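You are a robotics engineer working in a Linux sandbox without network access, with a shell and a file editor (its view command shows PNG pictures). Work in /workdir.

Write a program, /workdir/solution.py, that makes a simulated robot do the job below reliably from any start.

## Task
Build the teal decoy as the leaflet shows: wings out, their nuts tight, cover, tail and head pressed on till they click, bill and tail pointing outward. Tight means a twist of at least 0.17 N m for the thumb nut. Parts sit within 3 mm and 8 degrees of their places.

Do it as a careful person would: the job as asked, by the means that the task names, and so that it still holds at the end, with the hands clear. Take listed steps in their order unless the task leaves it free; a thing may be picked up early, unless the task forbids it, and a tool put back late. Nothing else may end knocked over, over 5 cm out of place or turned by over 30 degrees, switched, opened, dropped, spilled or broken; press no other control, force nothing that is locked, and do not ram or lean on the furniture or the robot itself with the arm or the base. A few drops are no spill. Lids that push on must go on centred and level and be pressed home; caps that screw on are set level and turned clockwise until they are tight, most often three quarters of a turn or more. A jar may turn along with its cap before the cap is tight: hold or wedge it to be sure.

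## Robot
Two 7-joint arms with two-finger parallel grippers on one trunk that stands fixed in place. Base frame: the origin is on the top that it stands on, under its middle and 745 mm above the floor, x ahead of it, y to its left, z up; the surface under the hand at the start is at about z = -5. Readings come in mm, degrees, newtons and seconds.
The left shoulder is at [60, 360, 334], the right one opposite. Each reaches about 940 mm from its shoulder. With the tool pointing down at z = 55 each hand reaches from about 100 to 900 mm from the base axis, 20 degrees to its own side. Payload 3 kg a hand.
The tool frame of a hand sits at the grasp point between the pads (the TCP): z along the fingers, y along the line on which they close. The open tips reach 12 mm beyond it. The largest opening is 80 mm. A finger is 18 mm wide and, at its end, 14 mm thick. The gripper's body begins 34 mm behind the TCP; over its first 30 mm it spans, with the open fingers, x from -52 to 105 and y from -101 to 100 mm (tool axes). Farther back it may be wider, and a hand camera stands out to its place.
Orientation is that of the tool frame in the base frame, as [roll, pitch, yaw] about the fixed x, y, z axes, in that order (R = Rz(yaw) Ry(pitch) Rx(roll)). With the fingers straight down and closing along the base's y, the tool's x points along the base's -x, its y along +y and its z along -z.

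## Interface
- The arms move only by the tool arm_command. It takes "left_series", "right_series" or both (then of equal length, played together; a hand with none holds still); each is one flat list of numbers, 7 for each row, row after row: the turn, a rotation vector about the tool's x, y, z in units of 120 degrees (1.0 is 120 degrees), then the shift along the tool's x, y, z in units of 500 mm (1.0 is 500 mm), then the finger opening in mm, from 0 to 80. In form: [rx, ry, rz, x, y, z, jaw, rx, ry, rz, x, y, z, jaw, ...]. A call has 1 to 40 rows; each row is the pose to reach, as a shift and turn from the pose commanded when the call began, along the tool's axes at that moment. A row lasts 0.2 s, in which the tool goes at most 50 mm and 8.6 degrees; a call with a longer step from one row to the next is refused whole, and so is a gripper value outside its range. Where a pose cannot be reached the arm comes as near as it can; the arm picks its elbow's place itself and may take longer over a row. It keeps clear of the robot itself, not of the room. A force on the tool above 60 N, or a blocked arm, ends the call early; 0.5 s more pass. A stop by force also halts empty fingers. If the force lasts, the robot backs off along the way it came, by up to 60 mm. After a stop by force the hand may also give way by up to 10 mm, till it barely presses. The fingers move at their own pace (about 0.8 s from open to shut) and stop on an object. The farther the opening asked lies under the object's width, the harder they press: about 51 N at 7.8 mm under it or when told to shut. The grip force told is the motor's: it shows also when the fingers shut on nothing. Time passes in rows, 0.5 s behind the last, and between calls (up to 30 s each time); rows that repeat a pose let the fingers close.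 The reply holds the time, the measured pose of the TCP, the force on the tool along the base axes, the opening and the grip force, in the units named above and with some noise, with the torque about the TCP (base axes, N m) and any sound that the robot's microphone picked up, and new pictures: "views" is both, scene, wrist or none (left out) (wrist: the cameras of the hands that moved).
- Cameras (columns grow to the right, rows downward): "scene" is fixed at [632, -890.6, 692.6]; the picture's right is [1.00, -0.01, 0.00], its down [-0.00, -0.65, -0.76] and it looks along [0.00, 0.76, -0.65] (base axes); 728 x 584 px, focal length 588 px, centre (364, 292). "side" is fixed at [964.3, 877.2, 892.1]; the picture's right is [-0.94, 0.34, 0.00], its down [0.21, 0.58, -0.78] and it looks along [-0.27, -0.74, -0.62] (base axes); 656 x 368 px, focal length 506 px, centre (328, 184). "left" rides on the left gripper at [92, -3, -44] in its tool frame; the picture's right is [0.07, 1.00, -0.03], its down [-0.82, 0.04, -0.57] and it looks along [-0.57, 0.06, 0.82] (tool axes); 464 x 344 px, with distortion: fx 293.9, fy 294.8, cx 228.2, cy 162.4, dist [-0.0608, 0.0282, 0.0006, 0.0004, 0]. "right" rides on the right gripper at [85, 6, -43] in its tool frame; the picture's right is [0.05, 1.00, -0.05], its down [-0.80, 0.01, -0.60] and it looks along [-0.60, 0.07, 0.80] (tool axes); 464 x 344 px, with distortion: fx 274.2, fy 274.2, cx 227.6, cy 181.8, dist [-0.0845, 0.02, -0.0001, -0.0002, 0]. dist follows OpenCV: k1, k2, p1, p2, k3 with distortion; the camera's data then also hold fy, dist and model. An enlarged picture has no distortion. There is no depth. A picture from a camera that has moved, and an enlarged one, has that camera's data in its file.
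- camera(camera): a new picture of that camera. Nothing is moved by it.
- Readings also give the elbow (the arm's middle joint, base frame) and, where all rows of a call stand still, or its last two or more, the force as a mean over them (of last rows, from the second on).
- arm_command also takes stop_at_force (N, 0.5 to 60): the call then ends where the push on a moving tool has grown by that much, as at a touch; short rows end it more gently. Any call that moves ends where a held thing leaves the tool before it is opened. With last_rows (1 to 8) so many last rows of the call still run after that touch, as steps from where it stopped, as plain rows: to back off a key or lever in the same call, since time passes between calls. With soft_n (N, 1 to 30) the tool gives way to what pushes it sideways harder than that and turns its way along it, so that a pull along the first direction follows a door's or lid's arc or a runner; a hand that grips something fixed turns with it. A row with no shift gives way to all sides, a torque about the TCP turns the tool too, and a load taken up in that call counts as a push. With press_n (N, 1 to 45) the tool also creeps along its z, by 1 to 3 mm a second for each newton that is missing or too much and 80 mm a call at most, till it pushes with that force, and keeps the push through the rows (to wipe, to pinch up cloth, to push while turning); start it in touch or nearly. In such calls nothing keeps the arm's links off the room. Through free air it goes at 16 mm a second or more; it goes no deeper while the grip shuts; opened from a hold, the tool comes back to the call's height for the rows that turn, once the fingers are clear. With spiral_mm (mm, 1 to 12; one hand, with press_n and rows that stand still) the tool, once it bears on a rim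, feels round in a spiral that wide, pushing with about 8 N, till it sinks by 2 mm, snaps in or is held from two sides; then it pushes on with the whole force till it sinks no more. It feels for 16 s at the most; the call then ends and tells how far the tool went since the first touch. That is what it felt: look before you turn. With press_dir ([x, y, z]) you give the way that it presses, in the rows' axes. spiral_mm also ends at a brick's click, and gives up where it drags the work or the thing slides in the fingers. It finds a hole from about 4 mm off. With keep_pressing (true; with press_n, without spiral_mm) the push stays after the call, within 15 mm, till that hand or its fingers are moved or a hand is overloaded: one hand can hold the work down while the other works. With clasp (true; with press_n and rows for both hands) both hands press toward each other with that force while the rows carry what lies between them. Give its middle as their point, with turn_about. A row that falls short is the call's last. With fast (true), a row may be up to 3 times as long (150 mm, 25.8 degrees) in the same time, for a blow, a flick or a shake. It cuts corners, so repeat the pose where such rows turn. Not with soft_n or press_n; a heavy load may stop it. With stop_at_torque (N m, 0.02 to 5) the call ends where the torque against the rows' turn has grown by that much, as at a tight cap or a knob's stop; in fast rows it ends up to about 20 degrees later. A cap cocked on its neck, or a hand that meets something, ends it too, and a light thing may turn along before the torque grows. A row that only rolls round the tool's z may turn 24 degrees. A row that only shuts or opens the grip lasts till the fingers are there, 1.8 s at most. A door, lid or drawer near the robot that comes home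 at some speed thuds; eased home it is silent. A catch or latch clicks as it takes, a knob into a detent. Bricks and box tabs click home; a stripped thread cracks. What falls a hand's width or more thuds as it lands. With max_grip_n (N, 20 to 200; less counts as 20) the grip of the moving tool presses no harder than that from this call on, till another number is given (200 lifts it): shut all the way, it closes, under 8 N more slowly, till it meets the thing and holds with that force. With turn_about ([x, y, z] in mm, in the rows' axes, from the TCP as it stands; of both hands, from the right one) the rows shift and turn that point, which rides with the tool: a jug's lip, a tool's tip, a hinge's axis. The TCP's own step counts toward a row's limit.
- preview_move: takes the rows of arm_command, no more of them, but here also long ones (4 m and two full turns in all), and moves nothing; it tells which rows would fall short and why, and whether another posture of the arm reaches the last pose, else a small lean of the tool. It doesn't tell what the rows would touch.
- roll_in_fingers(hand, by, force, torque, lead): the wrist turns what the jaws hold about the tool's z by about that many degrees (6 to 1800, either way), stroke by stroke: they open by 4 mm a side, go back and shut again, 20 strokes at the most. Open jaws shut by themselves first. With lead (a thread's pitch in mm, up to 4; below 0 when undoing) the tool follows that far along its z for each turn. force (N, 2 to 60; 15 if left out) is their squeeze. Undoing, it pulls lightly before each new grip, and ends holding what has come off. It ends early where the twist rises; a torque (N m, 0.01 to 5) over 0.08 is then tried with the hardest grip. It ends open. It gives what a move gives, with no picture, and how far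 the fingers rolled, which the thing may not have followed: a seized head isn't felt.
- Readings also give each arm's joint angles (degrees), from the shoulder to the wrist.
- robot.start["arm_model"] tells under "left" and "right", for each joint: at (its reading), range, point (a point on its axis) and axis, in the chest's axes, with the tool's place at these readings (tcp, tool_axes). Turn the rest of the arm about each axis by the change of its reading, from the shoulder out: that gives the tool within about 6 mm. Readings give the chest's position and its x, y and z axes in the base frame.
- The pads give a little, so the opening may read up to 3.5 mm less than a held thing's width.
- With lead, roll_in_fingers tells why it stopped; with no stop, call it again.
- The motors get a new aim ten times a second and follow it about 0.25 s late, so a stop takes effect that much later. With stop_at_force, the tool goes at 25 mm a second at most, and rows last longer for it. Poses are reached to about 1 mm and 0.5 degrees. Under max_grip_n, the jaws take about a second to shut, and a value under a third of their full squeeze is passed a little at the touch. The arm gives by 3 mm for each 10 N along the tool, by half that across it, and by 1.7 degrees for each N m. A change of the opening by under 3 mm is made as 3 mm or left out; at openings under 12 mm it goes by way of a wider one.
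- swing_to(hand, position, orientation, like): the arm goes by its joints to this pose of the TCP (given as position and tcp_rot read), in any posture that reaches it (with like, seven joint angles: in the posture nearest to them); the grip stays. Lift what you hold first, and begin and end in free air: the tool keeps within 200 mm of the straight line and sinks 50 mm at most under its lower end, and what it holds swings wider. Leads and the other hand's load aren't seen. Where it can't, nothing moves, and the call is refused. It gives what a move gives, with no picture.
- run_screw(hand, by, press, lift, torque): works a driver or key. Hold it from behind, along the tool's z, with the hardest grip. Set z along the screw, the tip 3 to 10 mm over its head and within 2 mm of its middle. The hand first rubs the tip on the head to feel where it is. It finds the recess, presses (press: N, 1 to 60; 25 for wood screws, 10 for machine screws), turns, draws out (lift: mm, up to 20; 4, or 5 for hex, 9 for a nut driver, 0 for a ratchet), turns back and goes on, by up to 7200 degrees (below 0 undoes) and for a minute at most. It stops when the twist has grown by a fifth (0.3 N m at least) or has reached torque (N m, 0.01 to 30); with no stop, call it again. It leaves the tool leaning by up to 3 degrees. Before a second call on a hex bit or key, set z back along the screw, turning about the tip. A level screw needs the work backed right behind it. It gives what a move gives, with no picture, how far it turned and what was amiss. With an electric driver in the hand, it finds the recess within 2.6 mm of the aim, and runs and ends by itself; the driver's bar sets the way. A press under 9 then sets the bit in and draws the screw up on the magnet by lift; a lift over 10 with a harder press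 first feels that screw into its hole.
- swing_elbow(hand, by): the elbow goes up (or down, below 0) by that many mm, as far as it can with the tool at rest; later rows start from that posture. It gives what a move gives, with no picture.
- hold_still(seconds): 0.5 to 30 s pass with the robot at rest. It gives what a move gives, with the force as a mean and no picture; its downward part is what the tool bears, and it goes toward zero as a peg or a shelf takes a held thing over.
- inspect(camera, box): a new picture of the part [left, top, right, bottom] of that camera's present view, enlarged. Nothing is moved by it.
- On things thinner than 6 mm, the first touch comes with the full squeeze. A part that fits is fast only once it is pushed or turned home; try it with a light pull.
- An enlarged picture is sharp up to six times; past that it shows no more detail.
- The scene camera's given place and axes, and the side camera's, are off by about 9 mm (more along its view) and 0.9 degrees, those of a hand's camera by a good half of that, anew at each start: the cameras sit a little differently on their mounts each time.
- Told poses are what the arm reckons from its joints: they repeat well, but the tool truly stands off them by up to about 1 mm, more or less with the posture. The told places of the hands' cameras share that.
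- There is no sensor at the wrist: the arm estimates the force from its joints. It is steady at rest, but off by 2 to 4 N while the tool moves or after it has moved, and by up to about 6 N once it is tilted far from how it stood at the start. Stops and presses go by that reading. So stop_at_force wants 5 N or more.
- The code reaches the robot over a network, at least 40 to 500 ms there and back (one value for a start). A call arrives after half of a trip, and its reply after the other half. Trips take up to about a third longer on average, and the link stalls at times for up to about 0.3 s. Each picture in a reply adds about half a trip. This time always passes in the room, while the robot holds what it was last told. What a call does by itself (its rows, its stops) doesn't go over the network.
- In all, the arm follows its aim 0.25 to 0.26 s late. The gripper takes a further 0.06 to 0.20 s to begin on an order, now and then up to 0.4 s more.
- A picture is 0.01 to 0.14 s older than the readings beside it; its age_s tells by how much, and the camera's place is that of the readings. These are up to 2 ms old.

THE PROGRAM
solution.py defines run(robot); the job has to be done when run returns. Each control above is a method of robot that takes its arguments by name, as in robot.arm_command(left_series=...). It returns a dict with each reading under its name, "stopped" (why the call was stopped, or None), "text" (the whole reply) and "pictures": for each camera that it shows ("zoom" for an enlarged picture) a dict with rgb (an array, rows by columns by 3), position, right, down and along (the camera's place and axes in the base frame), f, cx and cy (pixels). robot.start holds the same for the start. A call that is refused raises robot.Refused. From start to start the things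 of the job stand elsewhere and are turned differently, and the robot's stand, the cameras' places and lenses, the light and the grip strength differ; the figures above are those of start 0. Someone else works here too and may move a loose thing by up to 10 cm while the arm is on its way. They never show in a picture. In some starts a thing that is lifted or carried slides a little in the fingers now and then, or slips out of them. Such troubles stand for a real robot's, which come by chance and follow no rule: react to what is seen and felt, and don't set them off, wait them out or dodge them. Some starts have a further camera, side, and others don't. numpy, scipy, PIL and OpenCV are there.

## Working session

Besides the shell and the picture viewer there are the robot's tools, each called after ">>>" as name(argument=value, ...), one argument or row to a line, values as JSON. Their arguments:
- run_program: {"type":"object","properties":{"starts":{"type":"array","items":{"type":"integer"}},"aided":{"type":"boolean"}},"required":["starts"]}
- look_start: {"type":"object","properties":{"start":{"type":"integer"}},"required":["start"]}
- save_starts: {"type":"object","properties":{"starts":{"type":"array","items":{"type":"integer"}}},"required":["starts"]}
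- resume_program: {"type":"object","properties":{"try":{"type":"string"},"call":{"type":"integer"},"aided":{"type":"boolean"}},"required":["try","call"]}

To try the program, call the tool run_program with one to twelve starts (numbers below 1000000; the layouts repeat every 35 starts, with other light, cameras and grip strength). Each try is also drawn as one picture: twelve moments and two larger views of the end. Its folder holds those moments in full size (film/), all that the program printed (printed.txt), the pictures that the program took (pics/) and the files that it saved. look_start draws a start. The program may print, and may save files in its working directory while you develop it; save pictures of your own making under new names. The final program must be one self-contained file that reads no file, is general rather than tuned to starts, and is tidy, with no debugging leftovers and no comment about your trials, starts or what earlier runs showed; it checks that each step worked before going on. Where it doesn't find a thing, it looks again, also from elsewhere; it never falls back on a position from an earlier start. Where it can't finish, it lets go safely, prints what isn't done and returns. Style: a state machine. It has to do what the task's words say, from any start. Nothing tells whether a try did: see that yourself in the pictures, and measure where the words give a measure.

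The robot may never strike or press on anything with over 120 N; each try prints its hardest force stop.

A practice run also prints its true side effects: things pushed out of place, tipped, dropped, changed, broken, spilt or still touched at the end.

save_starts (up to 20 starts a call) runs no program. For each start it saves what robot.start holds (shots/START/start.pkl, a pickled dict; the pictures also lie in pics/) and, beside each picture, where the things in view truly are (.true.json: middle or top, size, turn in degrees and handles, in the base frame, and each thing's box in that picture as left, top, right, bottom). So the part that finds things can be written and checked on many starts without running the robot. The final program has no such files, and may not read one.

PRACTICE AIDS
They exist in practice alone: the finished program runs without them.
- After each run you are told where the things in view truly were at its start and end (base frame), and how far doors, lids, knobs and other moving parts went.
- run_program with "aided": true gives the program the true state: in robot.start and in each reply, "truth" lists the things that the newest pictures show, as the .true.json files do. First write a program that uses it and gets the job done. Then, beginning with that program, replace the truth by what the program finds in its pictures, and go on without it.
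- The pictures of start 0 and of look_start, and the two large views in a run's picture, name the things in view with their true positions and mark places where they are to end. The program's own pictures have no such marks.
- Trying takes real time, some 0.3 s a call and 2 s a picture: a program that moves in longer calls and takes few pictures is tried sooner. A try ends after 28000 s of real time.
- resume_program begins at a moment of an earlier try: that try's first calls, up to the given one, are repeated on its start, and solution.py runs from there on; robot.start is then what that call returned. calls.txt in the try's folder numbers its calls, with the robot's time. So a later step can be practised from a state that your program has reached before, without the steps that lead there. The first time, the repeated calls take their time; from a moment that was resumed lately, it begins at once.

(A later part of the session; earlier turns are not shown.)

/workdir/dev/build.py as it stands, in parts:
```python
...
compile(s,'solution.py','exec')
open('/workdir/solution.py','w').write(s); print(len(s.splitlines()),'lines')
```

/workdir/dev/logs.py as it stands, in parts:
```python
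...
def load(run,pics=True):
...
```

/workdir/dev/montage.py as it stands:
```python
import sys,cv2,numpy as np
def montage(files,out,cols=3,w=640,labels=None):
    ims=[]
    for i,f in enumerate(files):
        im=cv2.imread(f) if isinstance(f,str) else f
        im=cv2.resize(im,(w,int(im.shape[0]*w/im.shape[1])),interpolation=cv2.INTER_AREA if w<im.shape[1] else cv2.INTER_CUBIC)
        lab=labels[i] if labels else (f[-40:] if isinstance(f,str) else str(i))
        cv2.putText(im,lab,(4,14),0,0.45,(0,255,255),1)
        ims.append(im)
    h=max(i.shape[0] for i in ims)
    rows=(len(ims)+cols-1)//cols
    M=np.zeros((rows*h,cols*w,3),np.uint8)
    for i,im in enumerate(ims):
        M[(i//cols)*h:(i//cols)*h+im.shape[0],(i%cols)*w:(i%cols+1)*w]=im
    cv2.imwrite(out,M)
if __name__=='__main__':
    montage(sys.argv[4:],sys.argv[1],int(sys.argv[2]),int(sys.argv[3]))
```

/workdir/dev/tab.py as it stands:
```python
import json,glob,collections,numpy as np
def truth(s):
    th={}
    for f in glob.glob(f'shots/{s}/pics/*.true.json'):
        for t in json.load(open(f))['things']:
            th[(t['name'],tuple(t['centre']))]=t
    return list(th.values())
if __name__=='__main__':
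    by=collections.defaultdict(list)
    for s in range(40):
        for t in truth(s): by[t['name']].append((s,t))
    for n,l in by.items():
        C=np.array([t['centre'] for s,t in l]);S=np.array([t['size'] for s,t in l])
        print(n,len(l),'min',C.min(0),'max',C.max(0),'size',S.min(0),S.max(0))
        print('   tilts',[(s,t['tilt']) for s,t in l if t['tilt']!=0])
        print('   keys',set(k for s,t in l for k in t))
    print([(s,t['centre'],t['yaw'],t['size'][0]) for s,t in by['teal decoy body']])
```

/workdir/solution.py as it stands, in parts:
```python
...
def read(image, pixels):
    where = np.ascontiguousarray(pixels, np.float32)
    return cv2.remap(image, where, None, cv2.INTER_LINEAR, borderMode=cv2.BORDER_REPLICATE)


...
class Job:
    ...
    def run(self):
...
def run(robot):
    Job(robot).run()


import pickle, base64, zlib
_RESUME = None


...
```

```bash
cd /workdir && cat runs/019_start22/calls.txt | tail -8; ls runs/019_start22; cat runs/019_start22/printed.txt; grep -v "^   body merit\|^   examined\|^   last look\|the force on the tool changed" runs/019_start14/out.txt | cut -c1-230 | sed -n '/EXAMINE cover/,$p' | head -330
```

```text
60 129.7 s arm_command
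61 131.2 s swing_to
62 138.8 s arm_command
63 139.0 s inspect
64 144.9 s arm_command
65 145.1 s inspect
66 151.8 s arm_command
67 152.0 s inspect
calls.txt
film
film.png
log.pkl
out.txt
pics
printed.txt
solution.py
EXAMINE cover  #145 t=361
PLAN cover  #151 t=380
   plan False [('left', 1.9, 7.8, 0), ('left', 1.6, 3.9, 0)]
PICK cover  #151 t=380
   took 49.2 50.0 [0.5 1.5 1.7] [0.47 0.35]
ALIGN cover  #158 t=400
   held merit 0.68 0.68 [ 0.16 -0.23  0.3  -0.07  0.09 -0.01]
SEAT cover  #164 t=420
   short 1.0 [0.2 0.3 1.4] [0.7  0.09 1.01]
PRESS cover  #167 t=427
   top at 1.6
   press [-0.4  1.1  7.8] [ 0.05 -1.31  0.52]
      [171 arm_command] heard: snap
   press [-3.4 -0.3 14.4] [ 0.05 -1.01 -0.38]
CHECK cover  #172 t=436
   check 0.69 [ 0.06 -0.08 -0.16 -0.08 -0.03  0.11]
CHOOSE cover  #177 t=451
EXAMINE left wing  #177 t=451
PLAN left wing  #184 t=475
   plan True [('right', 2.7, 8.9, 2), ('right', 2.6, 9.1, 0)]
PICK left wing  #184 t=475
   took 24.2 24.5 [ 0.4 -0.1  0.1] [0.48 0.23]
SET_ASIDE left wing  #190 t=489
CHOOSE left wing  #194 t=501
EXAMINE right wing  #194 t=501
PLAN right wing  #198 t=512
   plan False [('left', 2.8, 2.0, 16), ('left', 2.6, 4.3, 15)]
PICK right wing  #198 t=512
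   took 25.9 26.8 [0.  0.7 0. ] [0.66 0.38]
ALIGN right wing  #208 t=541
   held merit 0.75 0.75 [-0.14 -0.29 -0.27  0.07 -0.21  0.54]
SEAT right wing  #213 t=552
   short 10.5 [1.3 1.5 0.7] [ 0.1   0.03 10.54]
   short -0.3 [ 0.   1.9 -1.1] [-0.7   0.43 -0.26]
CHECK right wing  #221 t=564
   check 0.70 [ 0.12 -0.26  0.4  -3.87 -0.56 -0.08]
CHOOSE right wing  #229 t=598
EXAMINE left wing  #229 t=598
PLAN left wing  #233 t=608
   plan False [('right', 1.2, 3.3, 2), ('right', 1.2, 3.5, 0)]
PICK left wing  #233 t=608
   took 25.9 26.8 [-0.8 -0.2 -1.2] [0.69 0.3 ]
ALIGN left wing  #239 t=623
   held merit 0.65 0.65 [ 0.17  0.99 -0.05  0.03  0.2  -0.27]
SEAT left wing  #245 t=640
   short -0.2 [ 0.1 -1.2  0.4] [ 0.19  0.07 -0.19]
CHECK left wing  #248 t=647
   check 0.73 [-0.38  0.11  0.47  3.63  0.18  0.37]
CHOOSE left wing  #253 t=663
EXAMINE right nut  #253 t=663
PLAN right nut  #257 t=673
   plan False [('right', 0.6, 9.4, 0), ('right', 0.9, 4.8, 0)]
PICK right nut  #257 t=673
   took 23.0 24.2 [-0.5 -0.8 -0.8] [0.27 0.1 ]
ALIGN right nut  #263 t=687
   held merit 0.71 0.71 [-0.71 -0.08  0.32  0.09 -0.51 -0.01]
SEAT right nut  #268 t=697
   short 4.3 [ 0.5 -0.7  0.4] [0.04 0.24 4.31]
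SCREW right nut  #269 t=701
      [271 roll_in_fingers] fingers rolled: 1090.0 | strokes: 7
   thread 1.3 [ 0.24 -1.36  3.21]
      [273 roll_in_fingers] fingers rolled: 713.0 | strokes: 5
   thread -0.7 [ 0.24 -1.76 -1.79]
TIGHTEN right nut  #274 t=822
   twists [0.   0.05 0.05 0.1 ] [-0.01  0.09  0.21  0.48  0.47] [ 0.44 -1.56 -4.79]
CHECK right nut  #289 t=840
   check 0.75 [ 0.16  0.02 -0.5  -0.33 -0.31 -0.25]
CHOOSE right nut  #293 t=849
EXAMINE left nut  #293 t=849
PLAN left nut  #297 t=859
   plan False [('right', 0.7, 7.1, 0), ('right', 0.9, 4.8, 0)]
PICK left nut  #297 t=859
   took 22.8 24.1 [ 0.1 -0.2 -0.1] [0.44 0.33]
ALIGN left nut  #303 t=874
   held merit 0.65 0.65 [ 0.3   0.63 -0.11 -0.04 -0.12 -0.  ]
SEAT left nut  #308 t=885
   short 4.3 [-0.2 -0.7 -0.2] [-0.4  -0.46  4.28]
SCREW left nut  #309 t=890
      [311 roll_in_fingers] fingers rolled: 1080.0 | strokes: 7
   thread 1.3 [ 0.1  -1.96  0.88]
      [313 roll_in_fingers] fingers rolled: 714.0 | strokes: 5
   thread -0.7 [ 0.2  -2.46 -1.52]
TIGHTEN left nut  #314 t=1010
   twists [0.06 0.1  0.14 0.05] [0.17 0.11 0.24 0.21 0.08 0.07 0.17 0.09 0.3  0.25 0.23 0.27] [ 1.6  -3.46 -5.42]
   twists [ 0.09  0.07  0.02 -0.03] [ 0.12  0.18  0.3   0.16  0.16  0.06  0.17  0.09  0.24  0.19  0.14 -0.09] [ 1.1  -3.76 -5.52]
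   twists [-0.12  0.03 -0.01  0.03] [0.63 0.52] [ -2.8   -3.36 -11.02]
CHECK left nut  #369 t=1078
Trouble: the body is not where it was
RECOVER left nut  #373 t=1088
   body anew [0.09 0.1  0.53 0.29 0.53 0.28 0.29 0.53] [15.68 15.58 -0.86 -0.05  0.03 24.95]
SEARCH left nut  #380 t=1108
   found head 0.61 [484.95 331.1   23.35] 94
   found tail 0.70 [426.83 442.95  20.65] 1
CHOOSE left nut  #412 t=1146
EXAMINE tail  #412 t=1146
PLAN tail  #416 t=1162
   plan False [('left', 2.4, 7.2, 0), ('left', 1.3, 4.0, 0)]
PICK tail  #416 t=1162
Trouble: the tail is not where it was
RECOVER tail  #418 t=1166
   body anew [0.54 0.3  0.53 0.29 0.29 0.53 0.29 0.54] [-0.15 -0.05 -0.13  0.    0.   -0.06]
SEARCH tail  #426 t=1192
   found head 0.60 [484.9  331.22  23.85] 94
   found tail 0.71 [515.01 408.42  19.74] 1
CHOOSE tail  #460 t=1234
EXAMINE tail  #460 t=1234
PLAN tail  #464 t=1249
   plan False [('left', 2.5, 7.1, 0), ('left', 2.3, 4.0, 0)]
PICK tail  #464 t=1249
   took 29.5 32.5 [2.4 2.  1.9] [0.73 0.46]
ALIGN tail  #470 t=1260
   held merit 0.64 0.66 [-0.63 -0.07 -0.21 -0.37 -0.1  -1.65]
SEAT tail  #475 t=1275
   short 1.2 [1.5 1.2 0.6] [ 0.35 -0.44  1.25]
PRESS tail  #478 t=1282
   top at 0.3
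   press [-2.1  2.2  6.7] [ 0.7  -0.07  0.6 ]
   press [-3.   2.8 14.6] [0.8  0.03 0.5 ]
   press [-2.8  3.  20.3] [0.8  0.03 0.5 ]
   press [-3.5  3.5 28.3] [0.8  0.03 0.4 ]
   press [-6.1  5.4 35.1] [0.8  0.13 0.3 ]
      [486 arm_command] heard: snap
   press [-2.6  3.  38.4] [ 0.4   0.53 -0.7 ]
CHECK tail  #487 t=1295
   check 0.64 [ 0.15  0.13  0.12 -0.09 -0.26  2.27]
CHOOSE tail  #492 t=1311
EXAMINE head  #492 t=1311
PLAN head  #496 t=1321
   plan False [('left', 1.2, 15.5, 11), ('right', 0.3, 25.4, 72), ('right', 0.3, 25.4, 0)]
PICK head  #496 t=1321
   took 35.8 36.0 [ 1.3  1.8 -0.1] [0.28 0.27]
HAND_OVER head  #502 t=1332
   held merit 0.59 0.65 [ 2.02  0.34 -0.15  0.09  3.57 -1.14]
   took 33.4 36.9 [ 1.1 -1.4 -1. ] [0.44 0.56]
ALIGN head  #513 t=1366
   held merit 0.60 0.60 [-0.3  -0.1  -0.62  0.17  0.02 -0.16]
SEAT head  #518 t=1380
   short 8.6 [-0.2 -0.4  2.5] [0.17 0.4  8.6 ]
PRESS head  #527 t=1393
   top at 5.9
   press [-0.1  0.   5.5] [-0.14  0.93  5.68]
   press [ 0.1  0.3 10. ] [0.26 1.43 5.38]
   press [ 0.4  0.7 14.2] [0.96 2.33 4.98]
   press [ 0.6  1.2 18.7] [2.36 2.83 4.28]
   press [ 0.9  1.4 23.2] [2.96 3.83 3.38]
   press [ 0.5  1.3 28.6] [3.16 4.93 2.98]
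   press [ 0.3  0.6 33.7] [3.86 5.73 2.68]
   press [ 0.7  1.3 38.5] [4.26 6.33 2.38]
   press [-0.4 -0.2 44.9] [5.06 6.93 2.18]
   press [ 0.3 -1.1 48.4] [4.96 7.03 2.08]
   press [-1.6 -1.3 50.2] [4.96 7.03 2.08]
CHECK head  #541 t=1410
   check 0.55 [ 0.38 -0.21  1.42 -2.17 -2.27 -0.28]
Trouble: the head does not sit in its place
RECOVER head  #546 t=1424
   body anew [0.49 0.21 0.49 0.21 0.24 0.21 0.48 0.21] [-0.   -0.74 -0.23  0.    0.    0.07]
SEARCH head  #555 t=1457
   found head 0.63 [497.15 197.36  88.82] 3
CHOOSE head  #587 t=1492
EXAMINE head  #587 t=1492
PLAN head  #591 t=1514
   plan False [('right', 0.4, 26.7, 3), ('right', 0.3, 25.4, 0)]
PICK head  #591 t=1514
   took 33.4 36.9 [-0.8  0.3  0.2] [0.62 0.4 ]
ALIGN head  #598 t=1534
Trouble: the body is not where it was
RECOVER head  #602 t=1540
      [604 arm_command] heard: thud, thud, thud
   body anew [0.02 0.02 0.08 0.07 0.07 0.07 0.06 0.07] [-159.65  -29.66   -0.15   -0.07    0.08    5.42]
Trouble: the body is not found
RECOVER head  #610 t=1570
   body anew [0.02 0.02 0.04 0.06 0.08 0.09 0.06 0.08] [-164.03 -136.43   -0.4     0.12    0.1  -174.1 ]
Trouble: the body is not found
RECOVER head  #618 t=1601
   body anew [0.02 0.02 0.08 0.08 0.05 0.08 0.05 0.07] [-166.55 -135.07   -0.16   -0.06    0.08    4.41]
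Trouble: the body is not found
RECOVER head  #627 t=1634
   body anew [0.02 0.02 0.06 0.08 0.06 0.07 0.05 0.07] [-157.88 -103.41   -0.2     0.08    0.11 -150.13]
Trouble: the body is not found
RECOVER head  #636 t=1669
   body anew [0.02 0.02 0.05 0.07 0.07 0.07 0.06 0.07] [-166.62  -33.76   -0.13    0.12    0.1  -176.54]
Trouble: the body is not found
RECOVER head  #645 t=1701
   body anew [0.02 0.01 0.05 0.07 0.05 0.08 0.04 0.07] [-158.85 -103.27   -0.32    0.09    0.1  -154.97]
Trouble: the body is not found
RECOVER head  #654 t=1736
   body anew [0.02 0.02 0.06 0.08 0.07 0.06 0.06 0.07] [-157.62 -103.57   -0.17    0.08    0.11 -150.15]
Trouble: the body is not found
GIVE_UP head  #663 t=1768
Not done: head
      [668 arm_command] heard: thud, thud
```

```bash
cd /workdir; for s in 8 2 20; do echo "== $s"; grep -v "^   body merit\|^   examined\|^   last look\|the force on the tool changed\|^CHOOSE\|^PLAN\|^EXAMINE\|took\|found\|held merit\|^PICK\|^ALIGN\|^   plan" runs/019_start$s/out.txt | cut -c1-200 | sed -n '/SEAT cover/,$p'; done
```

```text
== 8
SEAT cover  #199 t=486
   short 0.1 [ 1.  -2.9 -0.4] [0.26 0.06 0.14]
PRESS cover  #202 t=492
   top at -1.3
   press [-0.3 -0.3  6.5] [ 1.19 -1.1  -0.53]
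CHECK cover  #206 t=500
   check 0.64 [-0.01 -0.1  -0.24 -0.07  0.07  0.04]
SET_ASIDE right nut  #223 t=547
SEAT right wing  #242 t=600
   short -0.6 [-3.3  0.   0.5] [-0.04  0.23 -0.6 ]
CHECK right wing  #245 t=607
   check 0.71 [-0.39 -0.36  0.5  -3.51 -0.01 -0.2 ]
SEAT left wing  #269 t=678
   short -0.3 [-0.9 -1.6  1.9] [ 0.44 -0.18 -0.31]
CHECK left wing  #272 t=685
   check 0.71 [-0.    0.11  0.53  3.66 -0.5   0.19]
SEAT right nut  #295 t=751
   short 6.6 [-1.8 -1.7  1. ] [0.35 0.23 6.64]
SCREW right nut  #296 t=755
      [298 roll_in_fingers] fingers rolled: 1070.0 | strokes: 7
   thread 3.7 [ 0.25 -0.47  2.94]
      [300 roll_in_fingers] fingers rolled: 900.0 | strokes: 6
   thread 1.2 [ 0.55 -0.87  1.04]
      [302 roll_in_fingers] fingers rolled: 674.0 | strokes: 5
   thread -0.7 [ 0.25 -0.67 -2.16]
TIGHTEN right nut  #303 t=938
      [304 arm_command] left hand out of reach, approached as far as the arm can: row 11 (row 11: joint 7 at its end (1 is at the shoulder); short by 0.0 mm and 8.0 degrees)
      [309 arm_command] left hand out of reach, approached as far as the arm can: row 2 (row 2: joint 7 at its end (1 is at the shoulder); short by 2.0 mm and 4.0 degrees)
      [310 arm_command] left hand out of reach, approached as far as the arm can: row 2 (row 2: joint 7 at its end (1 is at the shoulder); short by 3.0 mm and 4.0 degrees)
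      [311 arm_command] left hand out of reach, approached as far as the arm can: row 2 (row 2: joint 7 at its end (1 is at the shoulder); short by 3.0 mm and 4.0 degrees)
      [312 arm_command] left hand out of reach, approached as far as the arm can: row 2 (row 2: joint 7 at its end (1 is at the shoulder); short by 4.0 mm and 4.0 degrees)
      [313 arm_command] left hand out of reach, approached as far as the arm can: row 2 (row 2: joint 7 at its end (1 is at the shoulder); short by 5.0 mm and 4.0 degrees)
      [314 arm_command] left hand out of reach, approached as far as the arm can: row 2 (row 2: joint 7 at its end (1 is at the shoulder); short by 5.0 mm and 4.0 degrees)
      [315 arm_command] left hand out of reach, approached as far as the arm can: row 2 (row 2: joint 7 at its end (1 is at the shoulder); short by 5.0 mm and 4.0 degrees)
      [316 arm_command] left hand out of reach, approached as far as the arm can: row 2 (row 2: joint 7 at its end (1 is at the shoulder); short by 5.0 mm and 4.0 degrees)
      [317 arm_command] left hand out of reach, approached as far as the arm can: row 2 (row 2: joint 7 at its end (1 is at the shoulder); short by 4.0 mm and 4.0 degrees)
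      [318 arm_command] left hand out of reach, approached as far as the arm can: row 2 (row 2: joint 7 at its end (1 is at the shoulder); short by 5.0 mm and 4.0 degrees)
      [319 arm_command] left hand out of reach, approached as far as the arm can: row 2 (row 2: joint 7 at its end (1 is at the shoulder); short by 4.0 mm and 4.0 degrees)
      [320 arm_command] left hand out of reach, approached as far as the arm can: row 2 (row 2: joint 7 at its end (1 is at the shoulder); short by 5.0 mm and 4.0 degrees)
   twists [-0.14  0.18  0.01 -0.05] [ 0.22  0.17  0.05  0.09  0.11 -0.09 -0.08 -0.11  0.2   0.1   0.07 -0.02] [ 4.35 16.53 -1.36]
SCREW right nut  #324 t=964
      [325 roll_in_fingers] fingers rolled: 30.0 | strokes: 2 | stopped: the grip shut on nothing
   thread -0.1 [ 8.15  4.93 -5.06]
TIGHTEN right nut  #326 t=999
Trouble: the right nut is not between the fingers
RECOVER right nut  #328 t=1004
   body anew [0.12 0.13 0.53 0.31 0.53 0.31 0.52 0.3 ] [ 6.06 22.77 -0.09 -0.05 -0.02 14.76]
SEARCH right nut  #336 t=1032
SEAT left nut  #383 t=1108
   short 6.8 [-1.2  0.8  0.9] [-0.06 -0.22  6.77]
SCREW left nut  #384 t=1112
      [386 roll_in_fingers] fingers rolled: 1050.0 | strokes: 7
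   thread 3.9 [-0.06  0.28  6.37]
      [388 roll_in_fingers] fingers rolled: 900.0 | strokes: 6
   thread 1.4 [-0.46  0.38 -0.53]
      [390 roll_in_fingers] fingers rolled: 741.0 | strokes: 6
   thread -0.7 [-0.66 -0.42 -1.33]
TIGHTEN left nut  #391 t=1307
   twists [ 0.03 -0.11  0.06 -0.06] [0.42 0.53] [-1.36  0.18 -1.03]
CHECK left nut  #403 t=1322
   check 0.80 [ 0.2   0.01 -0.36  0.14 -0.31 -1.42]
SEAT tail  #424 t=1381
   short 0.9 [-2.6 -0.6  1.5] [ 0.51 -0.06  0.87]
PRESS tail  #427 t=1389
   top at 0.7
   press [-1.6 -0.8  3.7] [ 0.52 -0.18  0.76]
   press [-1.9  0.6  8.4] [ 0.52 -0.38  0.76]
   press [-6.   3.1 15.4] [ 0.52 -0.38  0.66]
   press [-1.1 -0.1 18.3] [ 0.42 -0.38  0.56]
   press [-4.6  2.1 24.7] [ 0.32 -0.48  0.76]
      [435 arm_command] heard: snap
   press [-6.5  2.6 28.2] [ 0.42  0.12 -0.24]
CHECK tail  #436 t=1401
   check 0.69 [ 0.4  -0.05 -0.24  0.74 -0.03  0.32]
SET_ASIDE head  #453 t=1449
HAND_OVER head  #472 t=1515
SEAT head  #490 t=1577
   short 5.6 [-2.4 -1.7  1.4] [-0.01  0.15  5.65]
PRESS head  #499 t=1590
   top at 4.1
   press [0.  0.5 5.9] [0.85 0.08 3.86]
   press [ 0.7  0.9 10.5] [1.65 0.58 3.56]
   press [ 0.9  0.7 16.1] [2.95 0.58 3.16]
   press [ 0.8  2.  18.2] [3.25 0.98 0.86]
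      [506 arm_command] heard: snap
   press [-4.2  3.3 25.1] [3.25 0.58 0.26]
CHECK head  #507 t=1602
   check 0.66 [ 0.35 -0.2   0.77 -1.86 -0.26  0.14]
REVIEW head  #512 t=1616
The decoy is built.
== 2
SEAT cover  #175 t=513
   short 1.4 [-1.9 -1.7 -0.3] [0.36 0.15 1.37]
PRESS cover  #178 t=520
   top at 1.9
   press [-1.2 -0.1  7.7] [-0.02 -0.51  1.26]
   press [-3.9  1.4 14.7] [ 0.08 -0.61  1.26]
   press [-5.9  1.7 23.2] [ 0.08 -0.61  1.16]
   press [-4.2  1.9 28.5] [-0.02 -0.61  1.06]
   press [-6.8  3.4 35. ] [ 0.08 -0.61  1.06]
      [186 arm_command] heard: snap
   press [-5.7  3.8 40.7] [-0.42 -0.21  0.16]
CHECK cover  #187 t=535
   check 0.70 [-0.01  0.11 -0.07  0.11  0.14  0.02]
      [204 arm_command] stopped in row 1 (right hand): the held thing left the tool; the commanded pose is now the measured one
Trouble: the left arm was stopped: stopped in row 1 (right hand): the held thing left the tool; the commanded pose is now the measured one
RECOVER right wing  #204 t=590
Trouble: the right wing slipped out of the right hand
RECOVER right wing  #204 t=590
   body anew [0.56 0.36 0.55 0.37 0.55 0.36 0.55 0.36] [-0.63 -0.57  0.14 -0.    0.   -0.1 ]
SEARCH right wing  #214 t=632
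SEAT right wing  #262 t=746
   short -0.4 [0.5 2.7 3.9] [ 0.16 -0.11 -0.45]
CHECK right wing  #265 t=754
   check 0.66 [ 0.2  -0.43  0.52 -3.37  0.21 -0.09]
SEAT left wing  #285 t=813
   short -0.2 [ 3.3 -0.5  2.6] [-0.08  0.   -0.24]
CHECK left wing  #288 t=822
   check 0.74 [0.23 0.45 0.32 3.55 0.15 0.16]
SEAT right nut  #308 t=877
   short 4.8 [ 2.9 -0.4  1. ] [-0.02  0.02  4.82]
SCREW right nut  #309 t=882
      [311 roll_in_fingers] fingers rolled: 1070.0 | strokes: 7
   thread 1.8 [-0.32 -0.38  2.32]
      [313 roll_in_fingers] fingers rolled: 900.0 | strokes: 6
   thread -0.7 [-0.52  0.42 -1.68]
TIGHTEN right nut  #314 t=1015
   twists [0.03 0.07 0.03 0.07] [0.11 0.23 0.18 0.26 0.3  0.21 0.31 0.15 0.09 0.18 0.29 0.43] [ 0.48  1.72 -7.08]
   twists [0.01 0.09 0.04 0.04] [0.23 0.24 0.21 0.21 0.2  0.3  0.22 0.18 0.51] [-2.12 -1.68 -7.08]
CHECK right nut  #355 t=1078
   check 0.77 [-0.07  0.15 -0.36 -0.17  0.44 -0.13]
      [370 arm_command] stopped in row 7 (right hand): the held thing left the tool; the commanded pose is now the measured one
Trouble: the left nut slipped out of the right hand
RECOVER left nut  #370 t=1114
   body anew [0.54 0.33 0.54 0.32 0.54 0.32 0.33 0.54] [-1.19 -0.97 -0.04  0.02  0.    0.  ]
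SEARCH left nut  #378 t=1145
SEAT left nut  #426 t=1244
   short 4.9 [2.8 0.4 2.3] [-0.07 -0.29  4.91]
SCREW left nut  #427 t=1249
      [429 roll_in_fingers] fingers rolled: 1090.0 | strokes: 7
   thread 1.9 [ 0.03 -2.09  3.11]
      [431 roll_in_fingers] fingers rolled: 900.0 | strokes: 6
   thread -0.6 [-1.27 -2.39 -0.49]
TIGHTEN left nut  #432 t=1384
   twists [0.09 0.13 0.12 0.19] [0.18 0.15 0.17 0.02 0.19 0.27 0.45] [-0.97 -3.39 -4.99]
CHECK left nut  #450 t=1414
   check 0.75 [ 0.07  0.04 -0.5  -0.28  0.48 -0.15]
SEAT tail  #471 t=1478
   short 1.2 [ 0.4 -0.2  1.2] [0.3  0.2  1.17]
PRESS tail  #474 t=1486
   top at 1.8
   press [-1.1  0.7  5.7] [ 0.77 -0.84  1.35]
   press [-5.4  3.2 14.2] [ 0.77 -0.94  1.25]
   press [-5.8  2.3 19.3] [ 0.77 -0.94  1.25]
   press [-4.8  2.5 25.8] [ 0.67 -0.94  1.15]
      [481 arm_command] heard: snap
   press [-3.6  0.9 28.4] [ 0.37 -0.84  0.15]
CHECK tail  #482 t=1500
   check 0.69 [ 0.17 -0.   -0.03 -0.27 -0.32 -0.12]
HAND_OVER head  #497 t=1546
SEAT head  #512 t=1593
   short 8.0 [ 1.1 -0.6  3.2] [ 0.22 -0.08  8.  ]
PRESS head  #521 t=1609
   top at 6.1
   press [ 0.7 -0.9  6.2] [0.72 0.67 5.64]
   press [ 0.9 -0.7 11.3] [1.22 1.27 5.24]
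   press [-0.6  1.3 17.8] [1.72 1.37 4.74]
   press [-1.5  0.8 24.4] [2.02 2.17 4.04]
      [528 arm_command] heard: snap
   press [-0.7 -1.9 24.2] [1.42 1.87 0.24]
CHECK head  #529 t=1623
   check 0.62 [ 0.57  0.01 -0.21  0.56 -0.73 -0.26]
REVIEW head  #534 t=1640
The decoy is built.
== 20
SEAT cover  #149 t=382
   short 1.6 [-2.1 -0.9  0.4] [0.02 0.15 1.6 ]
PRESS cover  #152 t=389
   top at -0.5
   press [-4.1  1.5  6.3] [ 0.59 -0.42 -0.13]
   press [-2.8  1.1 13.1] [ 0.49 -0.52 -0.23]
   press [-3.8  0.9 18.8] [ 0.49 -0.42 -0.33]
   press [-4.3  2.4 24.4] [ 0.49 -0.52 -0.43]
      [159 arm_command] heard: snap
   press [-5.8  3.5 31. ] [ 0.09 -0.32 -1.23]
CHECK cover  #160 t=402
   check 0.58 [-0.15  0.15 -0.21  0.53  0.01  0.13]
SEAT right wing  #185 t=481
   short -0.1 [-2.3  1.4  2.3] [ 0.41 -0.03 -0.1 ]
CHECK right wing  #188 t=489
   check 0.65 [ 0.18 -0.2   0.68 -3.59  0.51  0.11]
SEAT left wing  #212 t=567
   short -0.3 [-0.1 -0.5  1.3] [ 0.21  0.62 -0.25]
CHECK left wing  #215 t=574
   check 0.67 [0.18 0.19 0.35 3.17 0.49 0.22]
SEAT right nut  #239 t=640
   short 6.0 [-1.6  0.4  0.8] [-0.13 -0.06  5.95]
SCREW right nut  #240 t=644
      [242 roll_in_fingers] fingers rolled: 1090.0 | strokes: 7
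   thread 2.9 [ 0.27 -0.06  5.15]
      [244 roll_in_fingers] fingers rolled: 890.0 | strokes: 6
   thread 0.5 [-0.53 -0.56  0.75]
      [246 roll_in_fingers] fingers rolled: 416.0 | strokes: 4
   thread -0.7 [-0.73 -1.16 -2.15]
TIGHTEN right nut  #247 t=816
   twists [-0.03 -0.02  0.04  0.01] [0.24 0.25 0.14 0.22 0.11 0.04 0.24 0.4  0.33] [-0.93 -0.86 -5.35]
CHECK right nut  #266 t=839
   check 0.74 [-0.1   0.2  -0.54  0.41 -0.15  0.57]
SEAT left nut  #285 t=883
   short 6.1 [-0.9 -1.   2.4] [ 0.17 -0.53  6.07]
SCREW left nut  #286 t=888
      [288 roll_in_fingers] fingers rolled: 1050.0 | strokes: 7
   thread 3.2 [1.07 0.17 3.97]
      [290 roll_in_fingers] fingers rolled: 900.0 | strokes: 6
   thread 0.7 [ 0.87 -0.13 -0.43]
      [292 roll_in_fingers] fingers rolled: 488.0 | strokes: 4
   thread -0.7 [ 0.97  0.47 -2.03]
TIGHTEN left nut  #293 t=1063
   twists [-0.03 -0.06 -0.05 -0.06] [0.21 0.34 0.22 0.24 0.13 0.26 0.35 0.53] [ 2.67 -0.03 -4.63]
CHECK left nut  #311 t=1086
   check 0.73 [ 0.17 -0.05 -0.6  -0.39 -0.15  0.21]
SEAT tail  #331 t=1141
   short 9.1 [-1.5  0.7 -0.3] [-0.   -0.1   9.08]
PRESS tail  #336 t=1150
   top at 0.1
   press [-3.2  2.4  5.8] [ 1.31 -0.04  0.19]
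   press [-2.4  1.8 11. ] [ 1.31 -0.04  0.09]
      [341 arm_command] heard: snap
   press [-5.4  3.7 15.5] [ 0.91  0.46 -0.71]
CHECK tail  #342 t=1160
   check 0.62 [ 0.3  -0.03  0.04  0.04 -0.23 -0.57]
HAND_OVER head  #357 t=1199
SEAT head  #372 t=1242
   short 7.3 [-0.4  0.6  1.8] [ 0.16 -0.15  7.29]
PRESS head  #381 t=1256
   top at 4.4
   press [-2. -1.  6.] [0.33 0.11 4.64]
   press [-1.9 -1.2 13. ] [0.83 0.11 4.14]
   press [-1.  -1.4 18. ] [0.83 0.21 3.94]
   press [-1.2 -1.7 22.3] [1.23 0.21 3.24]
   press [-1.2 -1.6 23.5] [ 2.03 -0.29  1.04]
      [389 arm_command] heard: snap
   press [-3.4 -0.7 28.8] [ 1.43  0.11 -0.66]
CHECK head  #390 t=1270
   check 0.59 [ 0.31  0.12  0.29 -0.08 -1.04 -0.15]
REVIEW head  #395 t=1285
The decoy is built.
```

```bash
cd /workdir && cat dev/logs.py dev/env.py dev/t15.py dev/sv.py | cut -c1-220; free -g
```

```text
import pickle,cv2,glob
def load(run,pics=True):
    if isinstance(run,int): run=glob.glob(f'/workdir/runs/{run:03d}_*')[0]
    out=[]
    with open(run+'/log.pkl','rb') as f:
        while True:
            try: n,kw,r=pickle.load(f)
            except EOFError: break
            if pics:
                for v in r.get('pictures',{}).values(): v['rgb']=cv2.imdecode(v['rgb'],1)
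            out.append((n,kw,r))
    return out
import glob,pickle,sys,time,os
sys.path.insert(0,'/workdir/dev')
for _f in sorted(glob.glob('/workdir/src/*.py')): exec(compile(open(_f).read(),_f,'exec'))
from logs import load
from montage import montage
from tab import truth
np.set_printoptions(precision=2,suppress=True,linewidth=200)
class Fake:
    class Refused(Exception): pass
    def __init__(s,start): s.start=pickle.load(open(f'/workdir/shots/{start}/start.pkl','rb'))
    def camera(s,camera): return s.start
def draw(view,items,up=2):
    im=cv2.resize((255*(view.rgb[...,::-1]/255.)**0.7).astype(np.uint8),None,fx=up,fy=up,interpolation=cv2.INTER_CUBIC)
    for sh,T in items:
        m=Match(sh,T,view,1.5,count=400)
        if not len(m.points): continue
        s=m.support(0,0.6)
        for p,k in zip(m.pixels,s): cv2.circle(im,tuple(np.rint(((p+.5)*up-.5)*8).astype(int)),8,(0,int(255*k),int(255*(1-k))),-1,cv2.LINE_AA,3)
    return im
from sv import *
cal=pickle.load(open('tmp/cal2.pkl','rb')); F=pickle.load(open('tmp/found.pkl','rb')); GR=pickle.load(open('tmp/ground.pkl','rb'))
def setup(run):
    job=Job(Fake(int(run.split('start')[1]))); b=job.bench; B,k,_=cal[run]; b.body,b.hull,b.parts,b.table=B,b.hull.scaled(k),kit(k),B[2,3]-DECK*k
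    b.fixtures=np.vstack([carry(shift(290),leaflet_shape(5).skin(10)),GR[run][0]]); b.spots=GR[run][1]; S=load(run,False)[0][2]
    for p in b.parts: p.pose=F[run][p.name]; c=carry(p.pose,p.shape.middle); p.pose[:3,3]+=nearest(S,p.name,c)['centre']-c
    return job,b,k
if __name__=='__main__':
  for st,name in ((2,'motor'),(30,'motor'),(12,'left wing'),(14,'left wing'),(4,'right wing'),(7,'left wing'),(12,'left nut')):
    run=[r for r in RUNS if r.endswith('start%d'%st)][0]; job,b,k=setup(run)
    for p in b.parts:
        if p.name==name: break
        if 'wing' not in p.name: p.pose,p.mounted=b.body@p.goals[0],True
    print(st,name,'scale %.3f'%k,'at',p.pose[:3,3],'lean %.0f'%lean(p.pose[:3,2]),'table %.1f'%b.table,'body',b.body[:3,3],heading(b.body[:3,0]))
    P=b.picks(p,p.pose); print('  picks',[(h.arm.name[0],h.grasp.firm,round(h.room,1)) for h in P[:8]],len(P))
    Sx=b.seats(p,[(a,g) for a in b.arms for g in p.grasps]); print('  seats',[(h.arm.name[0],round(h.room,1)) for h in Sx[:8]],len(Sx))
    for nm,pose in (('pick',p.pose),('seat',b.body@p.goals[0])):
      for g in p.grasps:
        if g.firm and g.pose[2,2]<-0.99:
            T=pose@g.pose; bx=hand_boxes(g.width+6,g.width,True)
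            print('   ',nm,g.pose[:3,3],[('%.1f'%a.solve([T])[1][0],a.solve([T])[0][0][[3,6]].round()) for a in b.arms],'fix %.1f'%box_distance(bx,carry(invert(T),b.fixtures)),'all %.1f'%box_distance(bx,carry(invert(T),b
from env import *
def survey_data(run):
    L=load(run); S=L[0][2]; rd=dict(S); M={h:np.eye(4) for h in HANDS}; V=[]
    for n,kw,r in L[1:]:
        rd.update(r)
        if n=='inspect':
            h=kw['camera']; T=frame(rd[h+'_position'],Rotation.from_euler('xyz',rd[h+'_tcp_rot'],degrees=True).as_matrix())
            v=View(r['pictures']['zoom'],M[h],[(Shape(hand_shape(round(rd[h+'_width'])).pieces[len(PALM):]),T)]); v.hand=h; V.append(v)
    return S,M,V
RUNS=sorted(glob.glob('/workdir/runs/01[12]_*'))
KEY={'battery':'battery','motor':'motor','receiver':'receiver','cover':'cover','wing':'decoy wing','nut':'nut','tail':'tail','head':'head'}
def nearest(S,name,c):
    return min([t for t in S['truth'] if KEY[name.split()[-1]] in t['name']],key=lambda t:np.linalg.norm(c-t['centre']))
               total        used        free      shared  buff/cache   available
Mem:               3           0           3           0           0           3
Swap:              0           0           0
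```

```bash
cd /workdir && cat > dev/replay.py <<'EOF'
"""Replays a logged try through the program that made it; gives the Job as it stood at a call."""
import sys,os,pickle,time,resource,cv2,numpy as np
sys.path.insert(0,'/workdir/dev')
class End(BaseException): pass
class Replay:
    class Refused(Exception): pass
    def __init__(s,run,until):
        s.f=open(run+'/log.pkl','rb'); s.start=s.next()[2]; s.n=0; s.until=until; s.last=s.start
    def next(s):
        try: n,kw,r=pickle.load(s.f)
        except EOFError: raise End()
        for v in r.get('pictures',{}).values(): v['rgb']=cv2.imdecode(v['rgb'],1)
        return n,kw,r
    def __getattr__(s,name):
        def call(**kw):
            if s.n>=s.until: raise End()
            n,_,r=s.next()
            if n=='refused': raise s.Refused(r['text'])
            assert n==name,(s.n,n,name); s.n+=1; s.last=r; return r
        return call
def replay(run,until=10**6):
    src=open(run+'/solution.py').read().split('\n\nimport pickle, base64')[0]
    G={}; exec(compile(src,run+'/solution.py','exec'),G)
    np.set_printoptions(precision=2,suppress=True,linewidth=200)
    job=G['Job'](Replay(run,until))
    try: job.run()
    except End: pass
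    return job,G
if __name__=='__main__':
    t=time.time(); job,G=replay(sys.argv[1],int(sys.argv[2]))
    print('time',time.time()-t,'max rss MB',resource.getrusage(resource.RUSAGE_SELF).ru_maxrss/1024)
EOF
python3 dev/replay.py runs/019_start22 70; python3 - <<'EOF'
import sys; sys.path.insert(0,'dev')
from logs import load
L=load('runs/019_start22',False); print(len(L),L[-1][0],L[-1][1])
L=load('runs/019_start8',False)
print(L[0][2]['arm_model']['left']['range'],L[0][2]['arm_model']['right']['range'])
for k in range(296,312): print(k,L[k][0],L[k][2].get('left_joint angles'),L[k][2].get('left_tcp_rot'),L[k][2].get('left_width'))
EOF
```

```text
   calibrated 0.66 1.005 [553.86  21.5   59.51]
   found right wing 0.72 [ 545.02 -300.6    14.48] 1
   found left wing 0.76 [ 560.08 -188.2    14.46] 1
   found cover 0.73 [540.66 379.76  19.71] 1
   found head 0.69 [524.51 212.27  13.34] 93
   found tail 0.69 [379.73 406.54  22.51] 1
   found battery 0.60 [632.86 385.22  34.72] 0
   found motor 0.51 [686.6  491.46  13.59] 91
   found receiver 0.61 [548.63 461.35  24.23] 0
   found right nut 0.63 [ 686.7  -165.47   14.25] 1
   found left nut 0.61 [ 696.46 -279.32   13.9 ] 2
time 39.15744686126709 max rss MB 750.5625
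68 inspect {'camera': 'left', 'box': [0, 0, 463, 343]}
[[-164.0, 164.0], [-99.0, 99.0], [-164.0, 164.0], [6.0, 174.0], [-164.0, 164.0], [-33.0, 179.0], [-209.0, 119.0]] [[-164.0, 164.0], [-99.0, 99.0], [-164.0, 164.0], [6.0, 174.0], [-164.0, 164.0], [-33.0, 179.0], [-209.0, 119.0]]
296 arm_command [17.2, 54.1, 9.4, 68.6, -8.7, 58.2, -35.4] [-179.7, -0.1, 117.2] 23.8
297 arm_command [17.2, 54.1, 9.4, 68.6, -8.7, 58.2, -35.4] [-179.7, 0.0, 117.2] 23.8
298 roll_in_fingers [2.0, 60.3, 34.6, 66.8, -34.2, 62.9, -195.5] [-179.7, 0.5, -53.8] 38.3
299 arm_command [2.0, 60.3, 34.6, 66.8, -34.2, 62.9, -195.5] [-179.7, 0.5, -53.8] 38.3
300 roll_in_fingers [2.2, 60.2, 34.2, 67.1, -34.6, 62.4, -195.8] [-179.1, 0.5, -54.4] 38.3
301 arm_command [2.3, 60.3, 34.2, 67.1, -34.6, 62.3, -195.8] [-179.1, 0.5, -54.4] 38.3
302 roll_in_fingers [6.0, 58.1, 27.5, 68.1, -28.3, 60.0, -152.1] [-179.0, -0.5, -8.4] 38.0
303 arm_command [6.0, 58.0, 27.5, 68.1, -28.2, 60.1, -152.1] [-179.0, -0.5, -8.4] 38.0
304 arm_command [-14.3, 88.7, 84.9, 64.0, -87.6, 86.5, -209.1] [-179.4, 0.9, -78.7] 38.0
305 arm_command [-14.2, 88.6, 84.8, 63.8, -87.3, 86.6, -208.6] [-179.5, 1.0, -78.1] 23.8
306 arm_command [-14.3, 90.0, 86.7, 63.8, -89.4, 87.7, -208.6] [-179.5, 1.0, -78.1] 23.8
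307 arm_command [-14.3, 89.9, 86.6, 63.8, -89.3, 87.6, -208.6] [-179.5, 0.9, -78.1] 23.8
308 arm_command [-14.4, 89.9, 86.6, 63.9, -89.3, 87.5, -208.6] [-179.5, 0.8, -78.1] 23.8
309 arm_command [-14.6, 90.0, 86.6, 64.2, -89.3, 87.2, -208.7] [-179.4, 0.6, -78.3] 23.8
310 arm_command [-14.7, 88.7, 84.7, 64.4, -87.2, 85.9, -208.9] [-179.4, 0.4, -78.5] 23.8
311 arm_command [-14.9, 88.7, 84.7, 64.7, -87.2, 85.7, -208.9] [-179.3, 0.2, -78.6] 23.8
```

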